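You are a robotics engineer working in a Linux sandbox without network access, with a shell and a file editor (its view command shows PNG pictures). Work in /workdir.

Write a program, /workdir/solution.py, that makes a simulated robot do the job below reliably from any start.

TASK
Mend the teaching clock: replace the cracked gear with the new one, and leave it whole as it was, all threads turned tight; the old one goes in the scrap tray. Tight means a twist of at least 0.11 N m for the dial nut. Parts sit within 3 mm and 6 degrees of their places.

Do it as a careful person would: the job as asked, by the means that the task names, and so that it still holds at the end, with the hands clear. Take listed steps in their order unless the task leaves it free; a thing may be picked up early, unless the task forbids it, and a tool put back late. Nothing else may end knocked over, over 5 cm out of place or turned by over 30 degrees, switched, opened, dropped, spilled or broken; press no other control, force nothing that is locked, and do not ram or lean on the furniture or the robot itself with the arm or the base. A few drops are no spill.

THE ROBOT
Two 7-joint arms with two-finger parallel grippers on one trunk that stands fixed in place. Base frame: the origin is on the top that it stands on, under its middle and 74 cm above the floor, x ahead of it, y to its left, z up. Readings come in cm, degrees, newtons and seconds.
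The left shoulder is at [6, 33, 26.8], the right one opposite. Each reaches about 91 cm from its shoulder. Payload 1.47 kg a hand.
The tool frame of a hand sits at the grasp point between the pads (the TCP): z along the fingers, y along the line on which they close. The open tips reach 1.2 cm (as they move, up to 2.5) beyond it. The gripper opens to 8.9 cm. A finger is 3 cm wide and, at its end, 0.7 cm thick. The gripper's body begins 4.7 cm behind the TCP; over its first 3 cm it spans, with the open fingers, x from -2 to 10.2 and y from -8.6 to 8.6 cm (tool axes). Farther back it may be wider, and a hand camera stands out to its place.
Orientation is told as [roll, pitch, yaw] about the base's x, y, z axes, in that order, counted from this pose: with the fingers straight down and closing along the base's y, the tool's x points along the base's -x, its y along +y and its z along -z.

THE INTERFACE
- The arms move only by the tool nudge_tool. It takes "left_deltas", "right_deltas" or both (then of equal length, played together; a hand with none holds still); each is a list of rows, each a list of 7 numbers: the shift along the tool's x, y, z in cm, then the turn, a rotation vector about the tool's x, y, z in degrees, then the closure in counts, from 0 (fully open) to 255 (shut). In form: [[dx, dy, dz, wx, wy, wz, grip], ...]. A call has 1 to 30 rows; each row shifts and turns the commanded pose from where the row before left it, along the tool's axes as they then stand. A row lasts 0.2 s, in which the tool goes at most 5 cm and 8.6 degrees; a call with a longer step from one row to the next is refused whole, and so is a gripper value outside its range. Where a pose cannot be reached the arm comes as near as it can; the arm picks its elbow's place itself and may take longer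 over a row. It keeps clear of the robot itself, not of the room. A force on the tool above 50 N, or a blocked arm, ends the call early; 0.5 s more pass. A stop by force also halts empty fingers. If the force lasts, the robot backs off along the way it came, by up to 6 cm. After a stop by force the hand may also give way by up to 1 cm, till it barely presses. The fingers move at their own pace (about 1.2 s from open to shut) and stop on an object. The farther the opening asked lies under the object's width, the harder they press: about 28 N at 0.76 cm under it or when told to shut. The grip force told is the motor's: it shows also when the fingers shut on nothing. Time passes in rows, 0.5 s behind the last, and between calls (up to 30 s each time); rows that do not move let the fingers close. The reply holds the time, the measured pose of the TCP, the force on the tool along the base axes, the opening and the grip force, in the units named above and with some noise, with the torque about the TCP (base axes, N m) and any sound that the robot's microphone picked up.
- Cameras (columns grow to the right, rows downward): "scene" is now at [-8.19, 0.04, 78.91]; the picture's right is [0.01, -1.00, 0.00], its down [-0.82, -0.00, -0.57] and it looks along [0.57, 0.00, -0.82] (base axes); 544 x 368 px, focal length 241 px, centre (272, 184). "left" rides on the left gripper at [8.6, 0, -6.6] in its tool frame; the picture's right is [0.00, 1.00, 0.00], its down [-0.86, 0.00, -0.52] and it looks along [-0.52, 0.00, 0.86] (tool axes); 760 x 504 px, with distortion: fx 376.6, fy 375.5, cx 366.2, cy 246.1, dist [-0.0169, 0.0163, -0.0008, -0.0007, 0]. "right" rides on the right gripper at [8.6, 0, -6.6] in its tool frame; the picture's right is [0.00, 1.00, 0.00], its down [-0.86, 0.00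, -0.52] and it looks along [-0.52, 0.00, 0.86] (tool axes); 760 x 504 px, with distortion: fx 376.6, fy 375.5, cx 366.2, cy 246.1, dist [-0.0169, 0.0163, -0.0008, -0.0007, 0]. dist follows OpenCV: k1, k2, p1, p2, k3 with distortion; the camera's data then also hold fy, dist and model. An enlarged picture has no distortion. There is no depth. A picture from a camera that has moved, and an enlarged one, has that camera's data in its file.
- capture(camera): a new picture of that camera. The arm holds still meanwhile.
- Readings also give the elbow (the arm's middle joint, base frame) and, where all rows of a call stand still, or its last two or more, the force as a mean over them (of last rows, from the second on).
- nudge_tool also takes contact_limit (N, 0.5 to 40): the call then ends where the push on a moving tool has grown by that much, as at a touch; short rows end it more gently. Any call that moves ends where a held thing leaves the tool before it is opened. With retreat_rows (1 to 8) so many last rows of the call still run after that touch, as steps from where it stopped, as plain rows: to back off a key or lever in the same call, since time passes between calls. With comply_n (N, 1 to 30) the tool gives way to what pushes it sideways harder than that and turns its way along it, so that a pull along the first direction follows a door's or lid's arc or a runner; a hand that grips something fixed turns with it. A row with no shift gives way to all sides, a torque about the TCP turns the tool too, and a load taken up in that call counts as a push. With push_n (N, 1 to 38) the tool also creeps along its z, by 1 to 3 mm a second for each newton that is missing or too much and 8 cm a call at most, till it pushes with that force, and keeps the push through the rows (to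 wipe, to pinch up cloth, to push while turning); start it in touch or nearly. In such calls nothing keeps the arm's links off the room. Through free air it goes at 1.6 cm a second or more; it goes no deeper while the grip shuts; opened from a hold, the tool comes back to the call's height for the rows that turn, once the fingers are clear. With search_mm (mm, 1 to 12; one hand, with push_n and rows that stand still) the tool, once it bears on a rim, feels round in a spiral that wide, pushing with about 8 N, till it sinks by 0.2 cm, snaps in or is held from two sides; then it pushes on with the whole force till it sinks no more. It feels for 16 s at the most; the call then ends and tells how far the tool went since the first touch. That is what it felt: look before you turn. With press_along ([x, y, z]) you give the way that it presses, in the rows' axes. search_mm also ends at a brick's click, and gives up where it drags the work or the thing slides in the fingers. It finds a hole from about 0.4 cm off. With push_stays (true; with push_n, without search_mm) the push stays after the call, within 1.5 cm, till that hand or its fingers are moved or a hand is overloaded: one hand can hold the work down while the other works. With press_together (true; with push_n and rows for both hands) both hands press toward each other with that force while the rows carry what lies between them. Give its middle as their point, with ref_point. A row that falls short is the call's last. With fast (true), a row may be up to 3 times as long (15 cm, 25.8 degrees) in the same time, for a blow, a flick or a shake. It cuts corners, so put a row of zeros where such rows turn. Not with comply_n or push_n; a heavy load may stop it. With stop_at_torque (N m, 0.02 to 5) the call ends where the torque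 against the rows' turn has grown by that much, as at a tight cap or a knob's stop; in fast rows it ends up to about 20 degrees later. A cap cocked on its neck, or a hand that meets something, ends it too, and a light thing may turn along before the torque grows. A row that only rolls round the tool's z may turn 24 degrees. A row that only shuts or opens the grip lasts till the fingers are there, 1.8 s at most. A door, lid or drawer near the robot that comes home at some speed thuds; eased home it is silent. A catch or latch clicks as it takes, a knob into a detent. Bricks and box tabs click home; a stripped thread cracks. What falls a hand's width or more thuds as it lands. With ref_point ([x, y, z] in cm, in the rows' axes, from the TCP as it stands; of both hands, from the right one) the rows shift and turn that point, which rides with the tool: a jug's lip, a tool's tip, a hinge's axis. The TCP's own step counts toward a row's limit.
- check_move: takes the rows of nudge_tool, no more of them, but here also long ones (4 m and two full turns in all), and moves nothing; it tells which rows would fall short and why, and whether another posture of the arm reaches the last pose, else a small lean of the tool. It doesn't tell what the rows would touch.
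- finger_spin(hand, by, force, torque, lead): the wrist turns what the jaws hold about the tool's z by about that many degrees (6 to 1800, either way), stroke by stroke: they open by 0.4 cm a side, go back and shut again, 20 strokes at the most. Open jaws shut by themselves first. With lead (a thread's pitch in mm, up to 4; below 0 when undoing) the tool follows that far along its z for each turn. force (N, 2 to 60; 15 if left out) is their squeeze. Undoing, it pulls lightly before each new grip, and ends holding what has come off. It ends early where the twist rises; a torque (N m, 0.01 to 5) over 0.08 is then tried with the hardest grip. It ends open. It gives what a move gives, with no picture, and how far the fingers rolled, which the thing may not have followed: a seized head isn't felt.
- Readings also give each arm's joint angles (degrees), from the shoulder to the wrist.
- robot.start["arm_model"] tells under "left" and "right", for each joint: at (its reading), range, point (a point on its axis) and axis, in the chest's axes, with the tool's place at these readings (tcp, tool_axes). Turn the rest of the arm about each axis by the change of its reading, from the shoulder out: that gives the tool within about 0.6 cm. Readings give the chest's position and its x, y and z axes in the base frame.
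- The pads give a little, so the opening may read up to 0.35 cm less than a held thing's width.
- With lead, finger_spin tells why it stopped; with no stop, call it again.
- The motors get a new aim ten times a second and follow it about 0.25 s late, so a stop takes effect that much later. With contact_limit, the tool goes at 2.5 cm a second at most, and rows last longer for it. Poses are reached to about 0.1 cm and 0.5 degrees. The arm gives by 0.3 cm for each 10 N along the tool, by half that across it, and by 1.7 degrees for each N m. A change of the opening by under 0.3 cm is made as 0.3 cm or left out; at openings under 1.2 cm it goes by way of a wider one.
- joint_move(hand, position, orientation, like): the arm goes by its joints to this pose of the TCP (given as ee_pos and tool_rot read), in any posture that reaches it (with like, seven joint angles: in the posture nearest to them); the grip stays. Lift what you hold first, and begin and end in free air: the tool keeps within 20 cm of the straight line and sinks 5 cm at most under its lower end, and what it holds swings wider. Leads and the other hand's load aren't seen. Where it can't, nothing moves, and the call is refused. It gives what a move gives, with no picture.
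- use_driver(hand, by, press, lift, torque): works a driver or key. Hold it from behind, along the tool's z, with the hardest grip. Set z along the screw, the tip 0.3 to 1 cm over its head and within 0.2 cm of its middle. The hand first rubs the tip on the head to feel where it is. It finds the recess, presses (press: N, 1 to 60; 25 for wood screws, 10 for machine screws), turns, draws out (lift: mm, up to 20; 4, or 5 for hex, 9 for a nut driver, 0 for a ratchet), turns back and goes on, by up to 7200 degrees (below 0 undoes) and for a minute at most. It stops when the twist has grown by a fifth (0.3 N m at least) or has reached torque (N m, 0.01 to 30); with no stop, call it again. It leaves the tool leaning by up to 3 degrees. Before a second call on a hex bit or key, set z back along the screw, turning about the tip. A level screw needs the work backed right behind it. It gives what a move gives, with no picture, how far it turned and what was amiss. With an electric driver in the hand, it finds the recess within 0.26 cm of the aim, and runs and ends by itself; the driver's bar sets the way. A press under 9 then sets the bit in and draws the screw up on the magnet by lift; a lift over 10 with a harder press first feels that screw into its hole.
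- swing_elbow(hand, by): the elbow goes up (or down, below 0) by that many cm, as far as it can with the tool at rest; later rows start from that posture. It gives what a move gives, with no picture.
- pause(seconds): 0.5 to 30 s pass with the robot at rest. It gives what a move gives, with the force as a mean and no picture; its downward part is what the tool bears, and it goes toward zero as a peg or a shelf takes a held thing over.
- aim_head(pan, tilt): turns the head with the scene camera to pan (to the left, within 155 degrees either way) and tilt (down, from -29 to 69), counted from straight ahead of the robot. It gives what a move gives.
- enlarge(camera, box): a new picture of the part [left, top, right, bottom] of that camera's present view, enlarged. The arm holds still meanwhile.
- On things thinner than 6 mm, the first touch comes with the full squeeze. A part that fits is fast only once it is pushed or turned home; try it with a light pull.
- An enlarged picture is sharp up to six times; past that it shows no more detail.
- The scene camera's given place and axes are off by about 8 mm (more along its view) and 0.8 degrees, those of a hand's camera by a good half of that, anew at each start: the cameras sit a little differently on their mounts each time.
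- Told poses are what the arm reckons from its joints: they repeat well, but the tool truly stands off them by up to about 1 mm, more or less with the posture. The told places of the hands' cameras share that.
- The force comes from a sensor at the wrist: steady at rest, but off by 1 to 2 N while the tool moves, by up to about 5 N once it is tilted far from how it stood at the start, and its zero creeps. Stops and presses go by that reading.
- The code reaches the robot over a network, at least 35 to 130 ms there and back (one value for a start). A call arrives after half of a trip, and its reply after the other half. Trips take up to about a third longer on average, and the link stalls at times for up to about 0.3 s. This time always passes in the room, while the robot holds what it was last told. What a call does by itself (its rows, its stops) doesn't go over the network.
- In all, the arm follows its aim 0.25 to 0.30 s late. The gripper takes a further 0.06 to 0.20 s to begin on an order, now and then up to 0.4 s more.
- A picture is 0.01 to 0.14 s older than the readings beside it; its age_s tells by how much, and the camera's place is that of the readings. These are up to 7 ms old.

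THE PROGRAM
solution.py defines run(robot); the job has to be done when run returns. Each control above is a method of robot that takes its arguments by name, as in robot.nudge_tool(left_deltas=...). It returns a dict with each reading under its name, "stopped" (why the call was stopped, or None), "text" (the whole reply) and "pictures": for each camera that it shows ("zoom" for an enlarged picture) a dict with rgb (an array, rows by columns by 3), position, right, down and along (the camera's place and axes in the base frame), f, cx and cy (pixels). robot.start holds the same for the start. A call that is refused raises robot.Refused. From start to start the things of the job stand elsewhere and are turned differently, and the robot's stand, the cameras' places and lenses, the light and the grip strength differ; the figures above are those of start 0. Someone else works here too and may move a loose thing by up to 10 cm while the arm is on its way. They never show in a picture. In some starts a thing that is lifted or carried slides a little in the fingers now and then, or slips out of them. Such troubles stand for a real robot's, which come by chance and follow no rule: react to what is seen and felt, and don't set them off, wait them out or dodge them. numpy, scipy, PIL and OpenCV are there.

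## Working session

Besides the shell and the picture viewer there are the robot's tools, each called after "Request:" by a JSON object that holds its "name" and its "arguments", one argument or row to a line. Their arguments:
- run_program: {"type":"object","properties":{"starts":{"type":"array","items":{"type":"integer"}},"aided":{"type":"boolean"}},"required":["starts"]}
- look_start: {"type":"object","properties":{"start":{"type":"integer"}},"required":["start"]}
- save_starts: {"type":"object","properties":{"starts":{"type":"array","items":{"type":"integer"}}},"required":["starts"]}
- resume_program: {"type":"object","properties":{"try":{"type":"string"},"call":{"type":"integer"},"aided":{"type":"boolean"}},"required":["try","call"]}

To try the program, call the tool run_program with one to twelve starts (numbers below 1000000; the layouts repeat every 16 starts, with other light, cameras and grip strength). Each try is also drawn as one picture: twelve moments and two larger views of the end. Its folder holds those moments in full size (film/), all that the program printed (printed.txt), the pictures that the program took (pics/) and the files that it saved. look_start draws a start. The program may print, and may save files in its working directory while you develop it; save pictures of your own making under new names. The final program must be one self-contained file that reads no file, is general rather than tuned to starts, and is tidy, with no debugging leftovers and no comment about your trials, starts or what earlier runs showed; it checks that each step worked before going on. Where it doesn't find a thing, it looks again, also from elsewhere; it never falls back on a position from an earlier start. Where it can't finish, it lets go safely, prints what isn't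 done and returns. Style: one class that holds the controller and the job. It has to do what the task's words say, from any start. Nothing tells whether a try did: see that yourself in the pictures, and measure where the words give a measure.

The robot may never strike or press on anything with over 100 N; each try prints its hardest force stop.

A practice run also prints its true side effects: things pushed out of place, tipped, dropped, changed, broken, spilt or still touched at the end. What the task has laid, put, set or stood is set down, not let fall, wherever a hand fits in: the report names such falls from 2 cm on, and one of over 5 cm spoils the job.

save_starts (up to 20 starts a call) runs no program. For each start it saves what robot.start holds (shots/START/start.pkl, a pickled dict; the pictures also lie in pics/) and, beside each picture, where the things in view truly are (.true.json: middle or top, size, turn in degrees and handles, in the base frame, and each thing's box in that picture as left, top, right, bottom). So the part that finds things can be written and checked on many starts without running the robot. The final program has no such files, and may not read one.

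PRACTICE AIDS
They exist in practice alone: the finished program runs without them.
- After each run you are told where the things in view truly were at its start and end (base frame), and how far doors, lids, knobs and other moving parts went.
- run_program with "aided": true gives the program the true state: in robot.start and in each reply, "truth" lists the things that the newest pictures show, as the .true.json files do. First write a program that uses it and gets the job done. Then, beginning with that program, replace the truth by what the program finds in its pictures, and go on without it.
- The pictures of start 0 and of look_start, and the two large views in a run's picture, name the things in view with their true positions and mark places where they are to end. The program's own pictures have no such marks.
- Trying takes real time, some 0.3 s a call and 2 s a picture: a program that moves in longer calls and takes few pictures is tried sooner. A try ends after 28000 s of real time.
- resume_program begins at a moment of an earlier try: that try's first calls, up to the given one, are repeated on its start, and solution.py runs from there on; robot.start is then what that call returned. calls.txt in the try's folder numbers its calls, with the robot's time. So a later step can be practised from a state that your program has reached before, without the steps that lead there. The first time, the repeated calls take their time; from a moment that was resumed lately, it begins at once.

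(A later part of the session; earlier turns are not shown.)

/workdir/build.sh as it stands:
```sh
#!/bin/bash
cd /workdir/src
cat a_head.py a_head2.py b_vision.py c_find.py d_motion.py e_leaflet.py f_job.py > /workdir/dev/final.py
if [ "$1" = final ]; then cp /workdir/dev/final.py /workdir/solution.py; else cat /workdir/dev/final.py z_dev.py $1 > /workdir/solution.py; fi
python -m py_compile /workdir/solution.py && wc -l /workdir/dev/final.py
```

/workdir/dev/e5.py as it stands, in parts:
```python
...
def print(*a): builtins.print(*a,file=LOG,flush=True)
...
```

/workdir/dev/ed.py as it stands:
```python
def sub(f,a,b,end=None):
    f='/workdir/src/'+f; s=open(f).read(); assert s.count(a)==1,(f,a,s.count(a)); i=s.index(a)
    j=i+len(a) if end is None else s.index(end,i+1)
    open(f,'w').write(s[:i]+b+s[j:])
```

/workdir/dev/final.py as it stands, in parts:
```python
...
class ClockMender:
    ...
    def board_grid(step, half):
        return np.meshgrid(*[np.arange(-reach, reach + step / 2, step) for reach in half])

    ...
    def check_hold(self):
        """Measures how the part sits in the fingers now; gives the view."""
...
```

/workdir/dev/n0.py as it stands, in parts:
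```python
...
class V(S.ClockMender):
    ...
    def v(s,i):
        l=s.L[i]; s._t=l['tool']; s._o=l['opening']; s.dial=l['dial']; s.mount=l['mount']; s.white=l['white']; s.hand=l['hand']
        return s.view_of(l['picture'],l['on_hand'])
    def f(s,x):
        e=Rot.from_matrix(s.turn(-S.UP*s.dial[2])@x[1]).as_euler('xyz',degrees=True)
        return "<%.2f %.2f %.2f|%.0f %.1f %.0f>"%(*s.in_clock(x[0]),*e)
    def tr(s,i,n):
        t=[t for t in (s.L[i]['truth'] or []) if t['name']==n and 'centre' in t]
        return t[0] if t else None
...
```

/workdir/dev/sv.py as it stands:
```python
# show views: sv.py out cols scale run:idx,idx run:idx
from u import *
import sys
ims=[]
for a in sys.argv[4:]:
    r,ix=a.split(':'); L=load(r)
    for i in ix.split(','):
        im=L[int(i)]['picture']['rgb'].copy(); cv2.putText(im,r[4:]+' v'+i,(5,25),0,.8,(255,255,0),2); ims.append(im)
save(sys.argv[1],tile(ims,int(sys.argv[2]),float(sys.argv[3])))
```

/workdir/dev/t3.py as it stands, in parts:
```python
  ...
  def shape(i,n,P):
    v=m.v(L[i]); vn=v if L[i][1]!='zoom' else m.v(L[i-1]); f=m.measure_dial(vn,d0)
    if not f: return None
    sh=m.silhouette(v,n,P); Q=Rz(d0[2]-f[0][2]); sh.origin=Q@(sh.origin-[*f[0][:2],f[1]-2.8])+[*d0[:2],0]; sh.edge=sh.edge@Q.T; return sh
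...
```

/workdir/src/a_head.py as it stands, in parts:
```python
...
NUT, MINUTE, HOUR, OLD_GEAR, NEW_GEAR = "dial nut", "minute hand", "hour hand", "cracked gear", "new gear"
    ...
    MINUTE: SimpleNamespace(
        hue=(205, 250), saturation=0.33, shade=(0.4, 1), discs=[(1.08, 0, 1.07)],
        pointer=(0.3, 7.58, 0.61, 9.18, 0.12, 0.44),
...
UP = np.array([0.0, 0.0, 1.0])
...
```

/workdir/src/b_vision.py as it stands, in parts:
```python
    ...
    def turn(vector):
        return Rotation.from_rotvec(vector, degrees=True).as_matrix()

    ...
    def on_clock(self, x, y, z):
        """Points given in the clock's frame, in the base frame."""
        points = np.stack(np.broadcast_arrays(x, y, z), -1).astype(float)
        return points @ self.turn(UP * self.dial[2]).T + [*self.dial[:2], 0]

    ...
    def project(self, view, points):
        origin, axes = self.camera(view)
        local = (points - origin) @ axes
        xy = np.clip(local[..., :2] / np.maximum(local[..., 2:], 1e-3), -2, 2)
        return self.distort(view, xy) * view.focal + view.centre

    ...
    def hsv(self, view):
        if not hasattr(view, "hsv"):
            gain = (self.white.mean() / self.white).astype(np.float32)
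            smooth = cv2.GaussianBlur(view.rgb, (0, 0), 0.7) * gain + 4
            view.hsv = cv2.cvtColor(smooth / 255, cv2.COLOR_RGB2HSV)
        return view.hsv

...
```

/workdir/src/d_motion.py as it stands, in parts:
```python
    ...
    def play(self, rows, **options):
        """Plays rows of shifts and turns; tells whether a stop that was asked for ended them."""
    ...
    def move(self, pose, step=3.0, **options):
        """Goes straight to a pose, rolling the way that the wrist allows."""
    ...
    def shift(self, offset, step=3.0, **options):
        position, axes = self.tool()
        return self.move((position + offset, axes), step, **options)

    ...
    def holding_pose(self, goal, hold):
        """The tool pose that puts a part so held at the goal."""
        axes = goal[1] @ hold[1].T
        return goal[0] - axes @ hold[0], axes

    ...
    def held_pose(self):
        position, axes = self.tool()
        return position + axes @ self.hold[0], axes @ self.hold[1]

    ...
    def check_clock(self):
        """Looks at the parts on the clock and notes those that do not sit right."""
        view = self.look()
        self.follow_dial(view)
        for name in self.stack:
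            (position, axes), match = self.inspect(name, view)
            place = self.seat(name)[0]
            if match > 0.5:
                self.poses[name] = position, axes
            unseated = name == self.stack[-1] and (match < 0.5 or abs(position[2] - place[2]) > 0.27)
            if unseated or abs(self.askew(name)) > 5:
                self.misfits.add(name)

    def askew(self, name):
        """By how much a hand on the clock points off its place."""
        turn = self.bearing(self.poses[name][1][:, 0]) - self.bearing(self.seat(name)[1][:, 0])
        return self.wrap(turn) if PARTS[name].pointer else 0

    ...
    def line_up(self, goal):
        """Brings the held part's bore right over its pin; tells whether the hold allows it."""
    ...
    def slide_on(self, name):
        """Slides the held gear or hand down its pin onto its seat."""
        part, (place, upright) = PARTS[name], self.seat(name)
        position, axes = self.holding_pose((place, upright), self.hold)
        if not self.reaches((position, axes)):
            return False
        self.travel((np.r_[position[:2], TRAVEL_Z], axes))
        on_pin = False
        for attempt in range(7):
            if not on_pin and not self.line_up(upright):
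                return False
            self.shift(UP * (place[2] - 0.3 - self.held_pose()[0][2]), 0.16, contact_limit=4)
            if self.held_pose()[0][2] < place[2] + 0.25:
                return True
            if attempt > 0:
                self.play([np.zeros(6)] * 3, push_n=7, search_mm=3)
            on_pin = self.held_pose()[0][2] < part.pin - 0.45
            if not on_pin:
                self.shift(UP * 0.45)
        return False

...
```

```bash
cd /workdir; cp -r src src_v6; awk '/> .*slide_on\(new gear/{p=1} p{print} /= slide_on/{if(p) exit}' runs/035_start94/log.txt | cut -c1-200 | head -70; echo; grep -c . runs/035_start94/log.txt; for f in runs/035_start*/log.txt runs/031_start*/log.txt; do echo "$f $(awk '/> .*slide_on\(/{n=$4; c=0; s=0} /cont=4/{c++} /sear=/{s++} /= slide_on/{printf "%s:%d/%d ", substr(n,10,3), c, s}' $f)"; done
```

```text
 > t=224 #149 slide_on(new gear)
  . #150 t=226.1 n7  <-0.13 -3.78 13.17|-179.7 -12.1 -60.2> roll 20 F[-0.1, 0.0, 0.1] Mz 0.01 op 1.60 ql42,24,-12,106,0,39,21  
  > t=226 #150 line_up(arr)
   = check_hold() (v26,True) hold [-0.35  0.1   3.58] [  5.4  -9.8 -59.8] at <-0.00 -4.17 9.60|-1.1 -0.8 -0.1>
   = follow_dial(v26) None dial [55.21  5.55 49.71]
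   . #153 t=227.3 n1  <-0.16 -3.92 12.94|179.8 -10.9 -60.1> roll 20 F[0.0, -0.2, 0.0] Mz 0.01 op 1.60 ql41,25,-11,105,1,41,20  
   . #154 t=228.5 n2  <-0.05 -3.82 8.15|-179.7 -10.7 -59.7> roll 20 F[-0.3, 0.0, 0.0] Mz 0.01 op 1.60 ql42,29,-13,106,3,35,19  
   = check_hold() (v28,True) hold [-0.29  0.03  3.55] [  5.5  -8.5 -59.8] at <0.12 -4.15 4.61|-0.5 -1.2 0.4>
   = follow_dial(v28) None dial [55.26  5.57 49.75]
   . #157 t=229.8 n1  <-0.14 -3.97 8.19|179.4 -9.6 -60.1> roll 19 F[0.0, 0.0, -0.1] Mz 0.00 op 1.60 ql41,30,-11,105,5,36,18  
   . #158 t=230.7 n1  <-0.00 -3.89 8.29|179.4 -9.6 -60.0> roll 19 F[-0.2, 0.0, -0.2] Mz 0.00 op 1.60 ql41,30,-12,105,5,36,18  
   . #159 t=231.5 n1  <-0.16 -3.84 8.13|180.0 -9.7 -59.6> roll 20 F[-0.1, 0.0, 0.0] Mz 0.00 op 1.60 ql42,30,-12,105,4,36,19  
   . #160 t=232.3 n1  <-0.14 -3.95 8.28|179.4 -9.6 -60.1> roll 19 F[-0.1, 0.2, 0.0] Mz -0.01 op 1.60 ql41,30,-11,105,5,36,18  
   . #161 t=233.2 n1  <-0.07 -3.78 8.11|179.4 -9.6 -59.5> roll 20 F[-0.2, 0.2, 0.0] Mz 0.00 op 1.60 ql41,30,-12,106,5,36,18  
  = line_up True
  . #162 t=235.7 n13 cont=4 <-0.09 -3.94 7.10|179.4 -9.7 -59.5> roll 20 F[0.6, -0.1, 1.2] Mz 0.00 op 1.60 ql41,31,-11,106,5,35,18 STOP the force on the tool changed by as mu 
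  . #163 t=237.1 n7 cont=4 <-0.09 -3.94 7.10|179.4 -9.7 -59.5> roll 20 F[0.7, -0.7, 0.9] Mz 0.00 op 1.60 ql41,31,-11,106,5,35,18 STOP the force on the tool changed by as mu 
  . #164 t=248.3 n3 push=7sear=3 <-0.16 -3.84 7.08|179.9 -10.1 -60.5> roll 19 F[-0.2, -0.8, 1.3] Mz 0.00 op 1.60 ql41,31,-11,106,4,34,18 STOP it sank and bears again, or is held fr 
  . #165 t=249.6 n7 cont=4 <-0.17 -3.85 7.07|179.9 -10.1 -60.5> roll 19 F[0.4, -0.6, 0.9] Mz 0.00 op 1.60 ql41,31,-11,106,4,34,18 STOP the force on the tool changed by as mu 
  . #166 t=258.2 n3 push=7sear=3 <-0.29 -3.80 7.00|-179.0 -12.0 -60.4> roll 20 F[0.5, -1.0, 0.6] Mz 0.00 op 1.60 ql42,30,-12,108,2,32,21 STOP it sank and bears again, or is held fr 
  . #167 t=259.5 n7 cont=4 <-0.30 -3.80 7.01|-179.0 -11.9 -60.4> roll 20 F[0.1, -0.7, 0.9] Mz 0.01 op 1.60 ql42,30,-12,108,2,32,21 STOP the force on the tool changed by as mu 
  . #168 t=268.4 n3 push=7sear=3 <-0.31 -3.79 6.99|-178.5 -13.6 -60.6> roll 20 F[0.7, -0.3, 1.2] Mz 0.00 op 1.60 ql44,30,-13,109,-0,30,22 STOP it sank and bears again, or is held fr 
  . #169 t=269.6 n7 cont=4 <-0.32 -3.80 6.98|-178.5 -13.6 -60.6> roll 20 F[0.3, 0.0, 0.9] Mz -0.01 op 1.60 ql44,30,-13,109,-0,30,22 STOP the force on the tool changed by as mu 
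  . #170 t=278.6 n3 push=7sear=3 <-0.38 -3.75 6.94|-178.1 -15.2 -60.4> roll 20 F[0.4, -0.9, 1.1] Mz 0.00 op 1.60 ql45,29,-14,111,-2,27,24 STOP it sank and bears again, or is held fr 
  . #171 t=279.8 n6 cont=4 <-0.38 -3.75 6.95|-178.1 -15.2 -60.4> roll 20 F[0.4, -0.5, 0.8] Mz -0.01 op 1.60 ql45,29,-14,111,-2,27,24 STOP the force on the tool changed by as mu 
  . #172 t=287.3 n3 push=7sear=3 <-0.33 -3.65 6.28|-178.9 -15.2 -59.7> roll 20 F[-0.1, 0.1, 0.8] Mz 0.00 op 1.60 ql44,30,-13,111,-1,26,24 STOP it sank and bears again, or is held fr 
  . #173 t=288.6 n2 cont=4 <-0.33 -3.66 6.28|-178.9 -15.2 -59.7> roll 20 F[0.1, -0.1, 0.9] Mz 0.01 op 1.60 ql44,30,-13,111,-1,26,24 STOP the force on the tool changed by as mu 
 = slide_on True

505
runs/035_start100/log.txt new:1/0 hou:1/0 min:2/0 
runs/035_start104/log.txt new:1/0 hou:1/0 min:3/1 
runs/035_start105/log.txt new:3/1 hou:1/0 min:3/1 
runs/035_start107/log.txt new:1/0 hou:3/0 min:3/1 
runs/035_start92/log.txt new:2/0 hou:1/0 min:1/0 
runs/035_start93/log.txt new:3/1 hou:2/0 min:1/0 
runs/035_start94/log.txt new:7/5 hou:1/0 min:7/6 min:3/1 
runs/035_start95/log.txt new:4/2 hou:2/0 min:3/1 
runs/035_start96/log.txt new:3/1 hou:1/0 min:1/0 
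runs/035_start97/log.txt new:2/0 hou:2/0 min:1/0 
runs/035_start98/log.txt new:1/0 hou:1/0 min:1/0 
runs/035_start99/log.txt new:2/0 hou:2/0 min:3/1 
runs/031_start80/log.txt new:2/0 hou:2/0 min:3/1 
runs/031_start81/log.txt new:3/1 hou:1/0 min:2/0 
runs/031_start82/log.txt new:1/0 hou:1/0 min:1/0 
runs/031_start83/log.txt new:1/0 hou:1/0 min:3/1 
runs/031_start84/log.txt new:1/0 hou:1/0 min:1/0 
runs/031_start85/log.txt new:1/0 hou:1/0 min:1/0 
runs/031_start86/log.txt new:1/0 hou:3/1 min:1/0 
runs/031_start87/log.txt new:1/0 hou:1/0 min:1/0 
runs/031_start88/log.txt new:2/0 hou:1/0 min:3/1 
runs/031_start89/log.txt new:3/1 hou:2/0 min:3/1 
runs/031_start90/log.txt new:1/0 hou:2/0 min:1/0 
runs/031_start91/log.txt new:2/0 hou:2/0 min:1/0 
```

```bash
cd /workdir; awk '/> .*slide_on\(minute/{p=1} p{print; n++} n>75{exit}' runs/035_start94/log.txt | cut -c1-190; cd dev; export OMP_NUM_THREADS=1; ls -la /tmp/holds.pkl
```

```text
 > t=334 #205 slide_on(minute hand)
  . #206 t=336.1 n6  <0.05 -0.05 13.32|-179.8 -0.2 -89.9> roll -11 F[0.4, 0.2, -0.1] Mz -0.01 op 2.20 ql33,23,-4,103,2,54,-12  
  > t=336 #206 line_up(arr)
   = check_hold() (v38,True) hold [-0.31  0.23  3.14] [  1.1  -4.2 176.7] at <-0.17 0.25 10.17|-2.9 1.0 93.3>
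   = follow_dial(v38) None dial [55.19  5.59 49.59]
   . #209 t=337.9 n1  <0.34 -0.41 12.95|176.9 0.6 -93.4> roll -15 F[0.0, -0.2, 0.1] Mz 0.00 op 2.20 ql30,25,-3,100,5,57,-19  
   . #210 t=338.7 n1  <0.32 -0.32 11.76|177.4 0.8 -93.4> roll -15 F[-0.5, -0.1, 0.4] Mz 0.01 op 2.20 ql31,26,-3,100,4,55,-18  
   = check_hold() (v40,True) hold [-0.39  0.1   3.19] [ -0.3  -5.9 175.6] at <0.11 0.14 8.58|-1.3 -1.1 90.9>
   = follow_dial(v40) None dial [55.19  5.61 49.62]
   . #213 t=340.5 n1  <0.29 -0.46 11.73|176.3 -0.4 -94.0> roll -16 F[-0.1, -0.1, 0.2] Mz 0.00 op 2.20 ql30,26,-2,101,6,54,-20  
   . #214 t=341.3 n1  <0.24 -0.35 11.71|176.3 -0.4 -94.4> roll -16 F[-0.1, -0.2, 0.3] Mz 0.00 op 2.20 ql30,26,-2,101,6,54,-21  
   . #215 t=342.1 n1  <0.38 -0.43 11.76|176.3 -0.4 -94.4> roll -16 F[-0.2, 0.0, 0.3] Mz 0.00 op 2.20 ql30,26,-2,101,6,54,-21  
   . #216 t=342.9 n1  <0.21 -0.34 11.68|175.8 -0.6 -94.4> roll -16 F[-0.1, 0.1, 0.2] Mz 0.00 op 2.20 ql29,26,-2,102,6,54,-21  
   . #217 t=343.8 n1  <0.28 -0.42 11.72|176.1 0.1 -93.9> roll -15 F[0.1, 0.2, 0.1] Mz 0.00 op 2.20 ql30,26,-2,101,6,55,-20  
  = line_up True
  . #218 t=345.6 n18 cont=4 <0.30 -0.47 11.12|176.0 0.1 -93.9> roll -15 F[-0.1, 0.3, 1.0] Mz 0.00 op 2.20 ql30,27,-2,101,6,54,-20 STOP the force on the tool changed by as mu 
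  . #219 t=346.4 n1  <0.27 -0.44 11.53|176.0 0.1 -93.9> roll -15 F[0.0, -0.2, 0.2] Mz 0.00 op 2.20 ql30,26,-2,101,6,54,-20  
  > t=346 #219 line_up(arr)
   = check_hold() (v42,True) hold [-0.46  0.06  3.2 ] [ -0.4  -7.4 175.4] at <0.01 0.04 8.34|-0.9 -0.5 90.5>
   = follow_dial(v42) None dial [55.2   5.6  49.61]
   . #222 t=348.3 n1  <0.33 -0.47 11.83|175.5 -0.7 -94.7> roll -16 F[0.0, 0.1, 0.3] Mz 0.00 op 2.20 ql29,26,-2,101,6,54,-22  
   . #223 t=349.1 n1  <0.34 -0.46 11.68|174.8 -0.4 -94.2> roll -16 F[0.0, 0.1, 0.3] Mz 0.00 op 2.20 ql29,26,-2,101,7,55,-22  
  = line_up True
  . #224 t=350.9 n18 cont=4 <0.32 -0.45 11.13|174.8 -0.4 -94.2> roll -16 F[0.0, 0.0, 0.7] Mz 0.00 op 2.20 ql29,27,-2,101,7,54,-22 STOP the force on the tool changed by as mu 
  . #225 t=356.9 n3 push=7sear=3 <0.13 -0.33 10.52|175.7 -0.9 -94.0> roll -15 F[0.9, 0.1, 0.4] Mz 0.00 op 2.12 ql29,26,-2,103,6,52,-21 STOP it sank and bears again, or is held fr 
  . #226 t=358.1 n11 cont=4 <0.13 -0.33 10.52|175.7 -0.9 -94.0> roll -15 F[0.5, -0.2, 0.3] Mz 0.00 op 2.12 ql29,26,-2,103,6,52,-21 STOP the force on the tool changed by as mu 
  . #227 t=363.3 n3 push=7sear=3 <0.16 -0.38 10.40|175.4 -0.6 -94.1> roll -16 F[0.1, 0.1, 0.9] Mz -0.01 op 2.04 ql29,27,-1,102,6,52,-21 STOP it sank and bears again, or is held fr 
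  . #228 t=364.5 n10 cont=4 <0.16 -0.38 10.40|175.4 -0.6 -94.1> roll -16 F[0.0, 0.2, 0.7] Mz -0.01 op 2.04 ql29,27,-1,102,6,52,-21 STOP the force on the tool changed by as mu 
  . #229 t=371.6 n3 push=7sear=3 <0.09 -0.30 10.37|176.2 -1.6 -93.8> roll -15 F[0.4, 0.2, 0.2] Mz -0.01 op 2.04 ql29,26,-1,104,6,50,-20 STOP it sank and bears again, or is held fr 
  . #230 t=372.8 n10 cont=4 <0.09 -0.30 10.37|176.3 -1.6 -93.8> roll -15 F[0.0, -0.2, 0.4] Mz -0.01 op 2.04 ql29,26,-1,104,6,50,-20 STOP the force on the tool changed by as mu 
  . #231 t=380.8 n3 push=7sear=3 <0.04 -0.23 10.31|177.3 -3.2 -93.7> roll -15 F[0.4, 0.1, 0.6] Mz -0.01 op 2.04 ql29,25,-1,106,5,47,-20 STOP it sank and bears again, or is held fr 
  . #232 t=382.0 n9 cont=4 <0.04 -0.23 10.31|177.3 -3.2 -93.7> roll -15 F[-0.2, -0.2, 0.7] Mz -0.01 op 2.04 ql29,25,-1,106,5,47,-20 STOP the force on the tool changed by as mu 
  . #233 t=390.5 n3 push=7sear=3 <0.01 -0.17 10.19|177.9 -4.2 -93.3> roll -15 F[0.4, 0.0, 0.6] Mz -0.01 op 2.04 ql29,24,-1,108,5,45,-19 STOP it sank and bears again, or is held fr 
  . #234 t=391.7 n9 cont=4 <0.01 -0.17 10.19|178.0 -4.1 -93.3> roll -15 F[0.4, 0.1, 0.4] Mz -0.01 op 2.04 ql29,24,-1,108,5,45,-19 STOP the force on the tool changed by as mu 
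  . #235 t=403.9 n3 push=7sear=3 <0.10 -0.10 9.83|176.9 -5.2 -94.1> roll -16 F[-0.4, -0.3, 0.9] Mz 0.00 op 2.04 ql27,24,1,109,6,43,-21 STOP it sank and bears again, or is held fr 
 = slide_on False
 . #236 t=406.4 n9 cont=10 <0.15 -0.09 13.16|176.9 -5.2 -94.1> roll -16 F[0.1, -0.2, 0.2] Mz -0.01 op 2.04 ql27,21,1,107,6,48,-21  
 > t=406 #236 park()
  = free_place(minute hand,()) <16.31 1.63 0.80|0.0 0.0 90.0>
  . #237 t=408.3 n6  <16.60 1.14 13.19|175.3 -0.5 -94.4> roll -31 F[-0.3, -0.3, 0.4] Mz 0.00 op 2.04 ql14,33,-3,86,6,62,-36  
  = check_hold() (v44,True) hold [-0.86  0.16  3.93] [ -40.8   10.  -169.5] at <16.18 2.00 9.28|-3.4 27.6 80.4>
  > t=408 #239 lower(<16.31 1.63 0.80|0.0 0.0 90.0>)
   . #240 t=410.8 n5  <16.91 -0.51 13.55|174.9 18.0 -88.6> roll -24 F[0.2, 0.3, 0.8] Mz 0.02 op 2.04 ql17,59,-5,40,2,99,-25 STOP the arm was blocked (upper arm on some 
  ! lower Blocked('the arm was stopped: stopped in row 5 (left hand): the arm was blocked (upper arm on something outside); the commanded pose is now the measured one')
 ! park Blocked('the arm was stopped: stopped in row 5 (left hand): the arm was blocked (upper arm on something outside); the commanded pose is now the measured one')
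! put_on Blocked('the arm was stopped: stopped in row 5 (left hand): the arm was blocked (upper arm on something outside); the commanded pose is now the measured one')
> t=411 #240 note_block()
 . #241 t=412.9 n3  <11.44 10.51 13.42|174.8 18.0 -88.6> roll -24 F[0.2, 0.3, 0.0] Mz 0.01 op 2.04 ql20,26,-6,96,-0,76,-24  
> t=413 #241 park()
 = free_place(minute hand,()) <16.31 1.63 0.80|0.0 0.0 90.0>
 . #242 t=414.9 n7  <14.84 -0.57 13.16|174.0 27.3 -136.0> roll -68 F[0.0, 0.0, -0.3] Mz -0.01 op 2.04 ql25,52,-2,57,-20,90,-58  
 = check_hold() (v46,True) hold [-1.32  0.27  4.37] [ -41.     3.6 -165.7] at <16.61 2.14 9.93|5.1 1.2 37.3>
 > t=415 #244 lower(<16.31 1.63 0.80|0.0 0.0 40.0>)
  . #245 t=416.6 n1  <14.45 -0.92 13.11|-180.0 27.4 -130.4> roll -65 F[0.2, 0.3, 0.2] Mz 0.01 op 2.04 ql26,48,-3,64,-21,85,-52  
  . #246 t=418.4 n2  <14.44 -0.91 7.31|-180.0 28.1 -130.4> roll -65 F[-0.4, 0.2, 0.1] Mz -0.03 op 2.04 ql26,52,-3,66,-22,79,-49  
  . #247 t=420.4 n7 cont=5 <14.46 -1.04 4.80|179.8 27.7 -130.6> roll -65 F[0.0, 0.2, 0.0] Mz 0.00 op 2.04 ql26,54,-2,66,-21,77,-49  
  . #248 t=422.6 n8 cont=3 <14.42 -0.95 3.86|179.7 27.7 -130.6> roll -65 F[0.0, 0.0, -0.1] Mz 0.00 op 2.04 ql26,55,-2,67,-21,76,-48  
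  . #249 t=423.9 n1  <14.43 -0.96 3.86|179.8 27.7 -130.6> roll -65 F[-0.1, 0.2, -0.1] Mz -0.01 op 3.36 ql26,55,-2,67,-21,76,-48  
  . #250 t=424.9 n2  <13.55 -1.95 6.32|179.7 27.7 -130.6> roll -64 F[0.4, 0.1, -0.6] Mz 0.03 op 3.36 ql27,55,-2,63,-21,80,-49  
  = look_for(minute hand,v48,<16.28 1.66 0.80|0.0 0.0 40.0>,(0.60,0.60,0.04,2)) (<15.49 0.38 0.78|0.3 -0.5 51.4>,0.75)
 = lower True
> t=425 #251 put_on(minute hand)
 > t=425 #251 approach(minute hand,<0.00 0.00 5.98|0.0 0.0 90.0>)
  . #252 t=426.7 n3  <13.48 -1.93 13.21|179.7 27.6 -130.6> roll -64 F[0.1, 0.1, -0.1] Mz -0.01 op 3.64 ql27,51,-2,59,-21,87,-52  
  . #253 t=428.2 n4  <15.43 0.26 13.25|179.7 1.0 -128.6> roll -64 F[-0.1, -0.4, 0.3] Mz 0.00 op 3.64 ql10,33,6,88,-4,60,-62  
  . #254 t=431.6 n14 cont=6 <15.56 0.37 6.28|179.5 0.5 -128.6> roll -64 F[-0.1, -0.1, 0.1] Mz 0.00 op 3.64 ql10,38,6,91,-5,52,-62  
  = look_for(minute hand,v49,<15.49 0.38 0.78|0.3 -0.5 51.4>,(0.60,0.60,0.04,2)) (<15.44 0.35 0.79|0.3 -2.5 71.7>,0.63)
  > t=432 #255 locate(minute hand)
   > t=432 #255 search(minute hand)
    . #256 t=433.7 n3  <15.54 0.38 13.27|179.5 0.6 -128.6> roll -64 F[0.1, -0.2, 0.2] Mz 0.00 op 8.84 ql10,33,6,88,-4,60,-62  
    . #257 t=436.0 n8  <14.97 1.60 22.07|180.0 -0.3 -64.2> roll -0 F[0.0, -0.5, 0.1] Mz 0.00 op 8.84 ql17,25,-3,85,2,70,-1  
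    . #259 t=437.4 n3  <15.45 0.26 15.01|180.0 0.0 -64.3> roll -0 F[0.2, 0.0, 0.5] Mz -0.01 op 8.84 ql19,31,-5,87,3,62,-2  
    . #262 t=441.0 n14  <15.78 0.55 14.94|179.8 -0.1 46.3> roll 110 F[0.1, 0.4, 0.2] Mz 0.00 op 8.80 ql33,33,-24,88,14,62,102  
    . #265 t=447.3 n27  <15.14 0.25 15.01|179.7 -0.4 -174.5> roll -110 F[-0.1, 0.1, -0.1] Mz 0.00 op 8.84 ql4,32,14,87,-8,62,-105  
    = any_pose(minute hand,((v51,v52,v),(v53,v54,v),(v55,v56,v))) (<15.42 0.33 0.80|0.0 0.0 78.0>,0.94)
   = search <15.42 0.33 0.80|0.0 0.0 78.0>
-rw-r--r-- 1 agent agent 824738819 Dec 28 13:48 /tmp/holds.pkl
```

```bash
cd /workdir/src; export OMP_NUM_THREADS=1 PYTHONPATH=../dev; python - <<'E'
from ed import sub
sub('a_head.py','hue=(205, 250), saturation=0.33','hue=(205, 250), saturation=0.27')
sub('d_motion.py','abs(self.askew(name)) > 5:','abs(self.askew(name)) > 4.5:')
sub('d_motion.py','''        on_pin = False
        for attempt in range(7):
''','''        turns, on_pin = [] if name == MINUTE else [3, -6, 8], False
        for attempt in range(5 + len(turns)):
            if not on_pin and not self.line_up(upright):
                return False
            self.shift(UP * (place[2] - 0.3 - self.held_pose()[0][2]), 0.16, contact_limit=4)
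            position, axes = self.held_pose()
            if position[2] < place[2] + 0.25:
                return True
            if attempt > 0 and turns and position[2] < part.pin - 0.45:      # its teeth stand on those of its mate
                self.move(self.holding_pose((position + UP * 0.1, self.turn(UP * turns.pop(0)) @ axes), self.hold))
            elif attempt > 0:
                self.play([np.zeros(6)] * 3, push_n=7, search_mm=3)
''','            on_pin = self.held_pose()[0][2] < part.pin - 0.45')
E
cd ..; ./build.sh; cd dev; cat n0.py; time python n56.py min | cut -c1-200
```

```text
1756 /workdir/dev/final.py
from u import *
import sys,time,types
S=types.ModuleType('S'); exec(open('/workdir/dev/final.py').read(),S.__dict__)
class V(S.ClockMender):
    def __init__(s,run):
        s.L=load(run); st=int(run.split('start')[1])%16
        S.ClockMender.__init__(s,types.SimpleNamespace(start=pickle.load(open(f'/workdir/shots/{st}/start.pkl','rb'))))
    def tool(s): return s._t
    def reading(s,k): return s._o
    def v(s,i):
        l=s.L[i]; s._t=l['tool']; s._o=l['opening']; s.dial=l['dial']; s.mount=l['mount']; s.white=l['white']; s.hand=l['hand']
        return s.view_of(l['picture'],l['on_hand'])
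    def f(s,x):
        e=Rot.from_matrix(s.turn(-S.UP*s.dial[2])@x[1]).as_euler('xyz',degrees=True)
        return "<%.2f %.2f %.2f|%.0f %.1f %.0f>"%(*s.in_clock(x[0]),*e)
    def tr(s,i,n):
        t=[t for t in (s.L[i]['truth'] or []) if t['name']==n and 'centre' in t]
        return t[0] if t else None
    def draw(s,v,n,pose,col=(255,255,0),im=None):
        im=v.rgb.astype(np.uint8).copy() if im is None else im
        r,c=np.mgrid[:im.shape[0],:im.shape[1]].reshape(2,-1); o,d=s.rays(v,np.c_[c,r].astype(float))
        m=(s.outline_gap(n,pose,o,d)<0).reshape(im.shape[:2]).astype(np.uint8)
        im[(cv2.dilate(m,np.ones((3,3)))-m)>0]=col; return imTraceback (most recent call last):
  File "/workdir/dev/n56.py", line 2, in <module>
    from n0 import *
  File "/workdir/dev/n0.py", line 1, in <module>
    from u import *
  File "/workdir/dev/u.py", line 1, in <module>
    import numpy as np, cv2, pickle, json, glob
ModuleNotFoundError: No module named 'cv2'

real	0m0.108s
user	0m0.079s
sys	0m0.020s
```

```bash
cd /workdir/dev; echo $PYTHONPATH; export OMP_NUM_THREADS=1; time python n56.py min | cut -c1-200
```

```text
minute hand  still n93 ok93 fit mean [-0.02  0.03 -0.01] sd [0.07 0.07 0.08] | nom mean [0.01 0.02 0.05] sd [0.06 0.08 0.08] | tilt err 0.6
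minute hand  moved n12 ok11 fit mean [-0.14  0.03 -0.62] sd [0.4  0.13 2.17] | nom mean [-0.1  -0.07 -0.45] sd [0.42 0.26 2.23] | tilt err 1.4
     1 021_start64 11 away  fit [ 0.06  0.03 -0.04] nom [0.04 0.3  0.12] tilt 2 nom 0 true 2 0
     65 021_start72 19 away  fit [ 0.02  0.44 -0.42] nom [-0.06  0.01  0.03] tilt 174 nom 180 true 179 180
     66 021_start72 31 away  fit [-0.02  0.02 -0.29] nom [-0.04  0.03  0.02] tilt 3 nom 0 true 1 180
     136 023_start6 11 away  fit [ 0.04 -0.07 -0.06] nom [ 0.09 -0.35 -0.07] tilt 1 nom 0 true 2 0
     142 023_start8 11 away  fit [-0.07  0.01  0.02] nom [-0.09  0.01  0.4 ] tilt 4 nom 0 true 4 180
     160 029_start9 73 away  fit [-0.11  0.01  0.05] nom [-0.11  0.22  0.43] tilt 5 nom 0 true 5 180
     166 031_start80 14 away  fit [-0.08 -0.08  0.03] nom [-0.13 -0.16  0.31] tilt 4 nom 0 true 3 180
     246 031_start90 14 away  fit [-0.07  0.01  0.09] nom [-0.02 -0.16  0.25] tilt 2 nom 0 true 3 0
     277 035_start105 26 away  fit [ 0.02  0.14 -0.02] nom [ 0.16 -0.4   0.33] tilt 3 nom 1 true 4 0
     282 035_start105 53 over  fit [-0.02 -0.16  0.06] nom [ 0.12 -0.28 -0.05] tilt 1 nom 0 true 1 180
     314 035_start94 38 over  fit [ 0.   -0.03  0.08] nom [ 0.08 -0.43 -0.05] tilt 2 nom 0 true 2 180
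     318 035_start95 14 away  fit [-0.05  0.01  0.07] nom [-0.05 -0.    0.38] tilt 5 nom 0 true 5 180
     334 035_start97 14 away  fit [0.1  0.06 0.12] nom [0.16 0.07 0.36] tilt 6 nom 0 true 6 0
     350 035_start99 14 away UNSEEN fit [-1.46  0.4  -7.82] nom [-1.46  0.4  -7.82] tilt 0 nom 0 true 12 180
real	0m12.173s
user	0m19.843s
sys	0m1.677s
```

```bash
cd /workdir/dev; export OMP_NUM_THREADS=1; cat > n57.py <<'E'
from n0 import *
class W(V):
    def look(s): return s.v(s.i)
    def look_closely(s,*a): return s.v(s.i+1)
m=W('035_start94')
for i in (38,40,42,44,46):
    m.i=i; l=m.L[i]; m.held=l['held']; m.stack=[]
    m.hold=l['hold'] if i==38 else m.hold
    _,ok=m.check_hold(); print(i,ok,m.hold[0].round(2),m.f(m.held_pose()), m.tr(i,'minute hand') and {k:m.tr(i,'minute hand')[k] for k in ('centre','tilt')})
E
python n57.py; python sv.py c.png 2 0.8 035_start94:44,45
```

```text
38 True [-0.14  0.04  2.97] <0.02 0.08 10.35|-1 0.9 95> {'centre': [51.8, 8.0, 10.9], 'tilt': 2}
40 True [-0.15 -0.    2.96] <0.20 -0.12 8.80|2 -0.1 92> {'centre': [52.3, 8.2, 9.4], 'tilt': 3}
42 True [-0.13 -0.03  2.93] <0.10 -0.28 8.61|4 0.3 91> {'centre': [52.3, 8.1, 9.2], 'tilt': 5}
44 True [-0.15 -0.17  2.63] <16.56 1.27 10.55|2 9.7 103> {'centre': [61.1, 20.6, 11.9], 'tilt': 12}
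46 True [-0.32 -0.1   2.53] <15.76 0.55 11.06|-15 -30.7 68> {'centre': [63.3, 20.6, 13.8], 'tilt': 36}
```

View /workdir/pics/c.png

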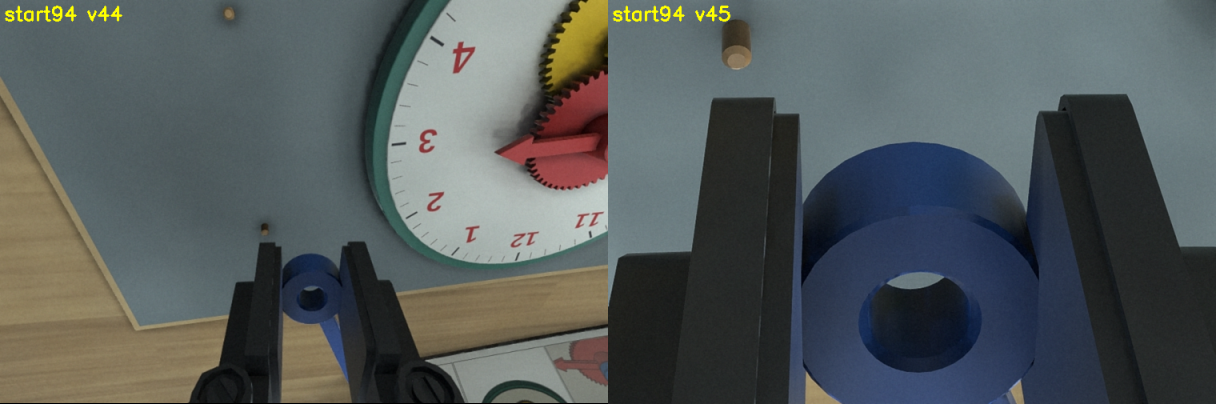

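```bash
cd /workdir/dev; export OMP_NUM_THREADS=1; cat > n58.py <<'E'
from n0 import *
import os,multiprocessing as mp
def one(run):
    try: m=V(run)
    except Exception as e: return run+' -'
    out=[]; hs=[]
    for i in range(len(m.L)):
        l=m.L[i]
        if not l['on_hand'] or l['dial'] is None or np.allclose(l['white'],1) or l['picture']['rgb'].shape[1]!=760 or l['picture'].get('dist') is None: continue
        if i%2 and len(m.L)>60: continue
        v=m.v(i); x,y=m.board_grid(0.2,(28,13)); pts=m.on_clock(x,y,0.8); px=m.project(v,pts).astype(np.float32)
        ok=(cv2.remap((~v.hidden).astype(np.uint8),px,None,cv2.INTER_NEAREST)>0)&(np.hypot(x,y)>13)&((pts-v.origin)@v.axes[:,2]>3)
        h=cv2.remap(m.hsv(v),px,None,cv2.INTER_NEAREST)[ok]
        h=h[(h[:,0]>180)&(h[:,0]<250)&(h[:,1]<0.38)&(h[:,2]>.15)]
        if len(h)>500: hs.append((np.median(h[:,0]),np.median(h[:,1]),np.mean((h[:,0]>205)&(h[:,1]>.27))))
    hs=np.array(hs)
    return '%s n%d hue %.0f..%.0f sat %.2f..%.2f pass max %.3f'%(run,len(hs),hs[:,0].min(),hs[:,0].max(),hs[:,1].min(),hs[:,1].max(),hs[:,2].max()) if len(hs) else run+' none'
runs=sorted(os.path.basename(os.path.dirname(p)) for p in glob.glob('/workdir/runs/0[23]*_start*/log.pkl'))
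print(len(runs))
with mp.Pool(2) as P:
    for r in P.imap(one,runs): print(r)
E
timeout 550 python n58.py | sort -k9 -n -r | awk '{print}' | head -25
```

```text
031_start83 n31 hue 202..204 sat 0.09..0.10 pass max 0.025
035_start99 n26 hue 201..204 sat 0.09..0.11 pass max 0.024
035_start104 n25 hue 204..208 sat 0.09..0.11 pass max 0.020
031_start88 n30 hue 203..207 sat 0.09..0.10 pass max 0.017
031_start85 n28 hue 203..207 sat 0.11..0.13 pass max 0.016
021_start71 n28 hue 201..205 sat 0.09..0.10 pass max 0.011
021_start68 n39 hue 204..208 sat 0.11..0.13 pass max 0.011
035_start107 n30 hue 204..206 sat 0.11..0.12 pass max 0.010
031_start91 n30 hue 203..206 sat 0.09..0.10 pass max 0.010
031_start87 n34 hue 203..207 sat 0.09..0.11 pass max 0.010
031_start81 n29 hue 204..209 sat 0.10..0.12 pass max 0.010
021_start70 n34 hue 205..210 sat 0.10..0.11 pass max 0.010
022_start7 n30 hue 203..207 sat 0.11..0.12 pass max 0.009
022_start1 n14 hue 203..205 sat 0.10..0.11 pass max 0.009
035_start94 n29 hue 203..210 sat 0.10..0.12 pass max 0.008
035_start93 n29 hue 204..209 sat 0.09..0.10 pass max 0.008
035_start105 n15 hue 204..207 sat 0.10..0.12 pass max 0.008
035_start100 n28 hue 204..207 sat 0.10..0.11 pass max 0.008
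031_start90 n28 hue 204..207 sat 0.10..0.12 pass max 0.008
031_start82 n28 hue 204..207 sat 0.11..0.12 pass max 0.008
023_start8 n7 hue 203..205 sat 0.08..0.09 pass max 0.008
023_start6 n21 hue 203..205 sat 0.10..0.10 pass max 0.008
023_start0 n18 hue 205..206 sat 0.10..0.11 pass max 0.008
022_start6 n25 hue 203..205 sat 0.09..0.10 pass max 0.008
022_start5 n17 hue 204..207 sat 0.09..0.10 pass max 0.008
```

```bash
cd /workdir; awk 'length>120' src/[a-f]*.py; ./build.sh; df -h /workdir /tmp | tail -2
```

```text
1756 /workdir/dev/final.py
/dev/vda        252G   14G   69G  17% /
/dev/vda        252G   14G   69G  17% /
```

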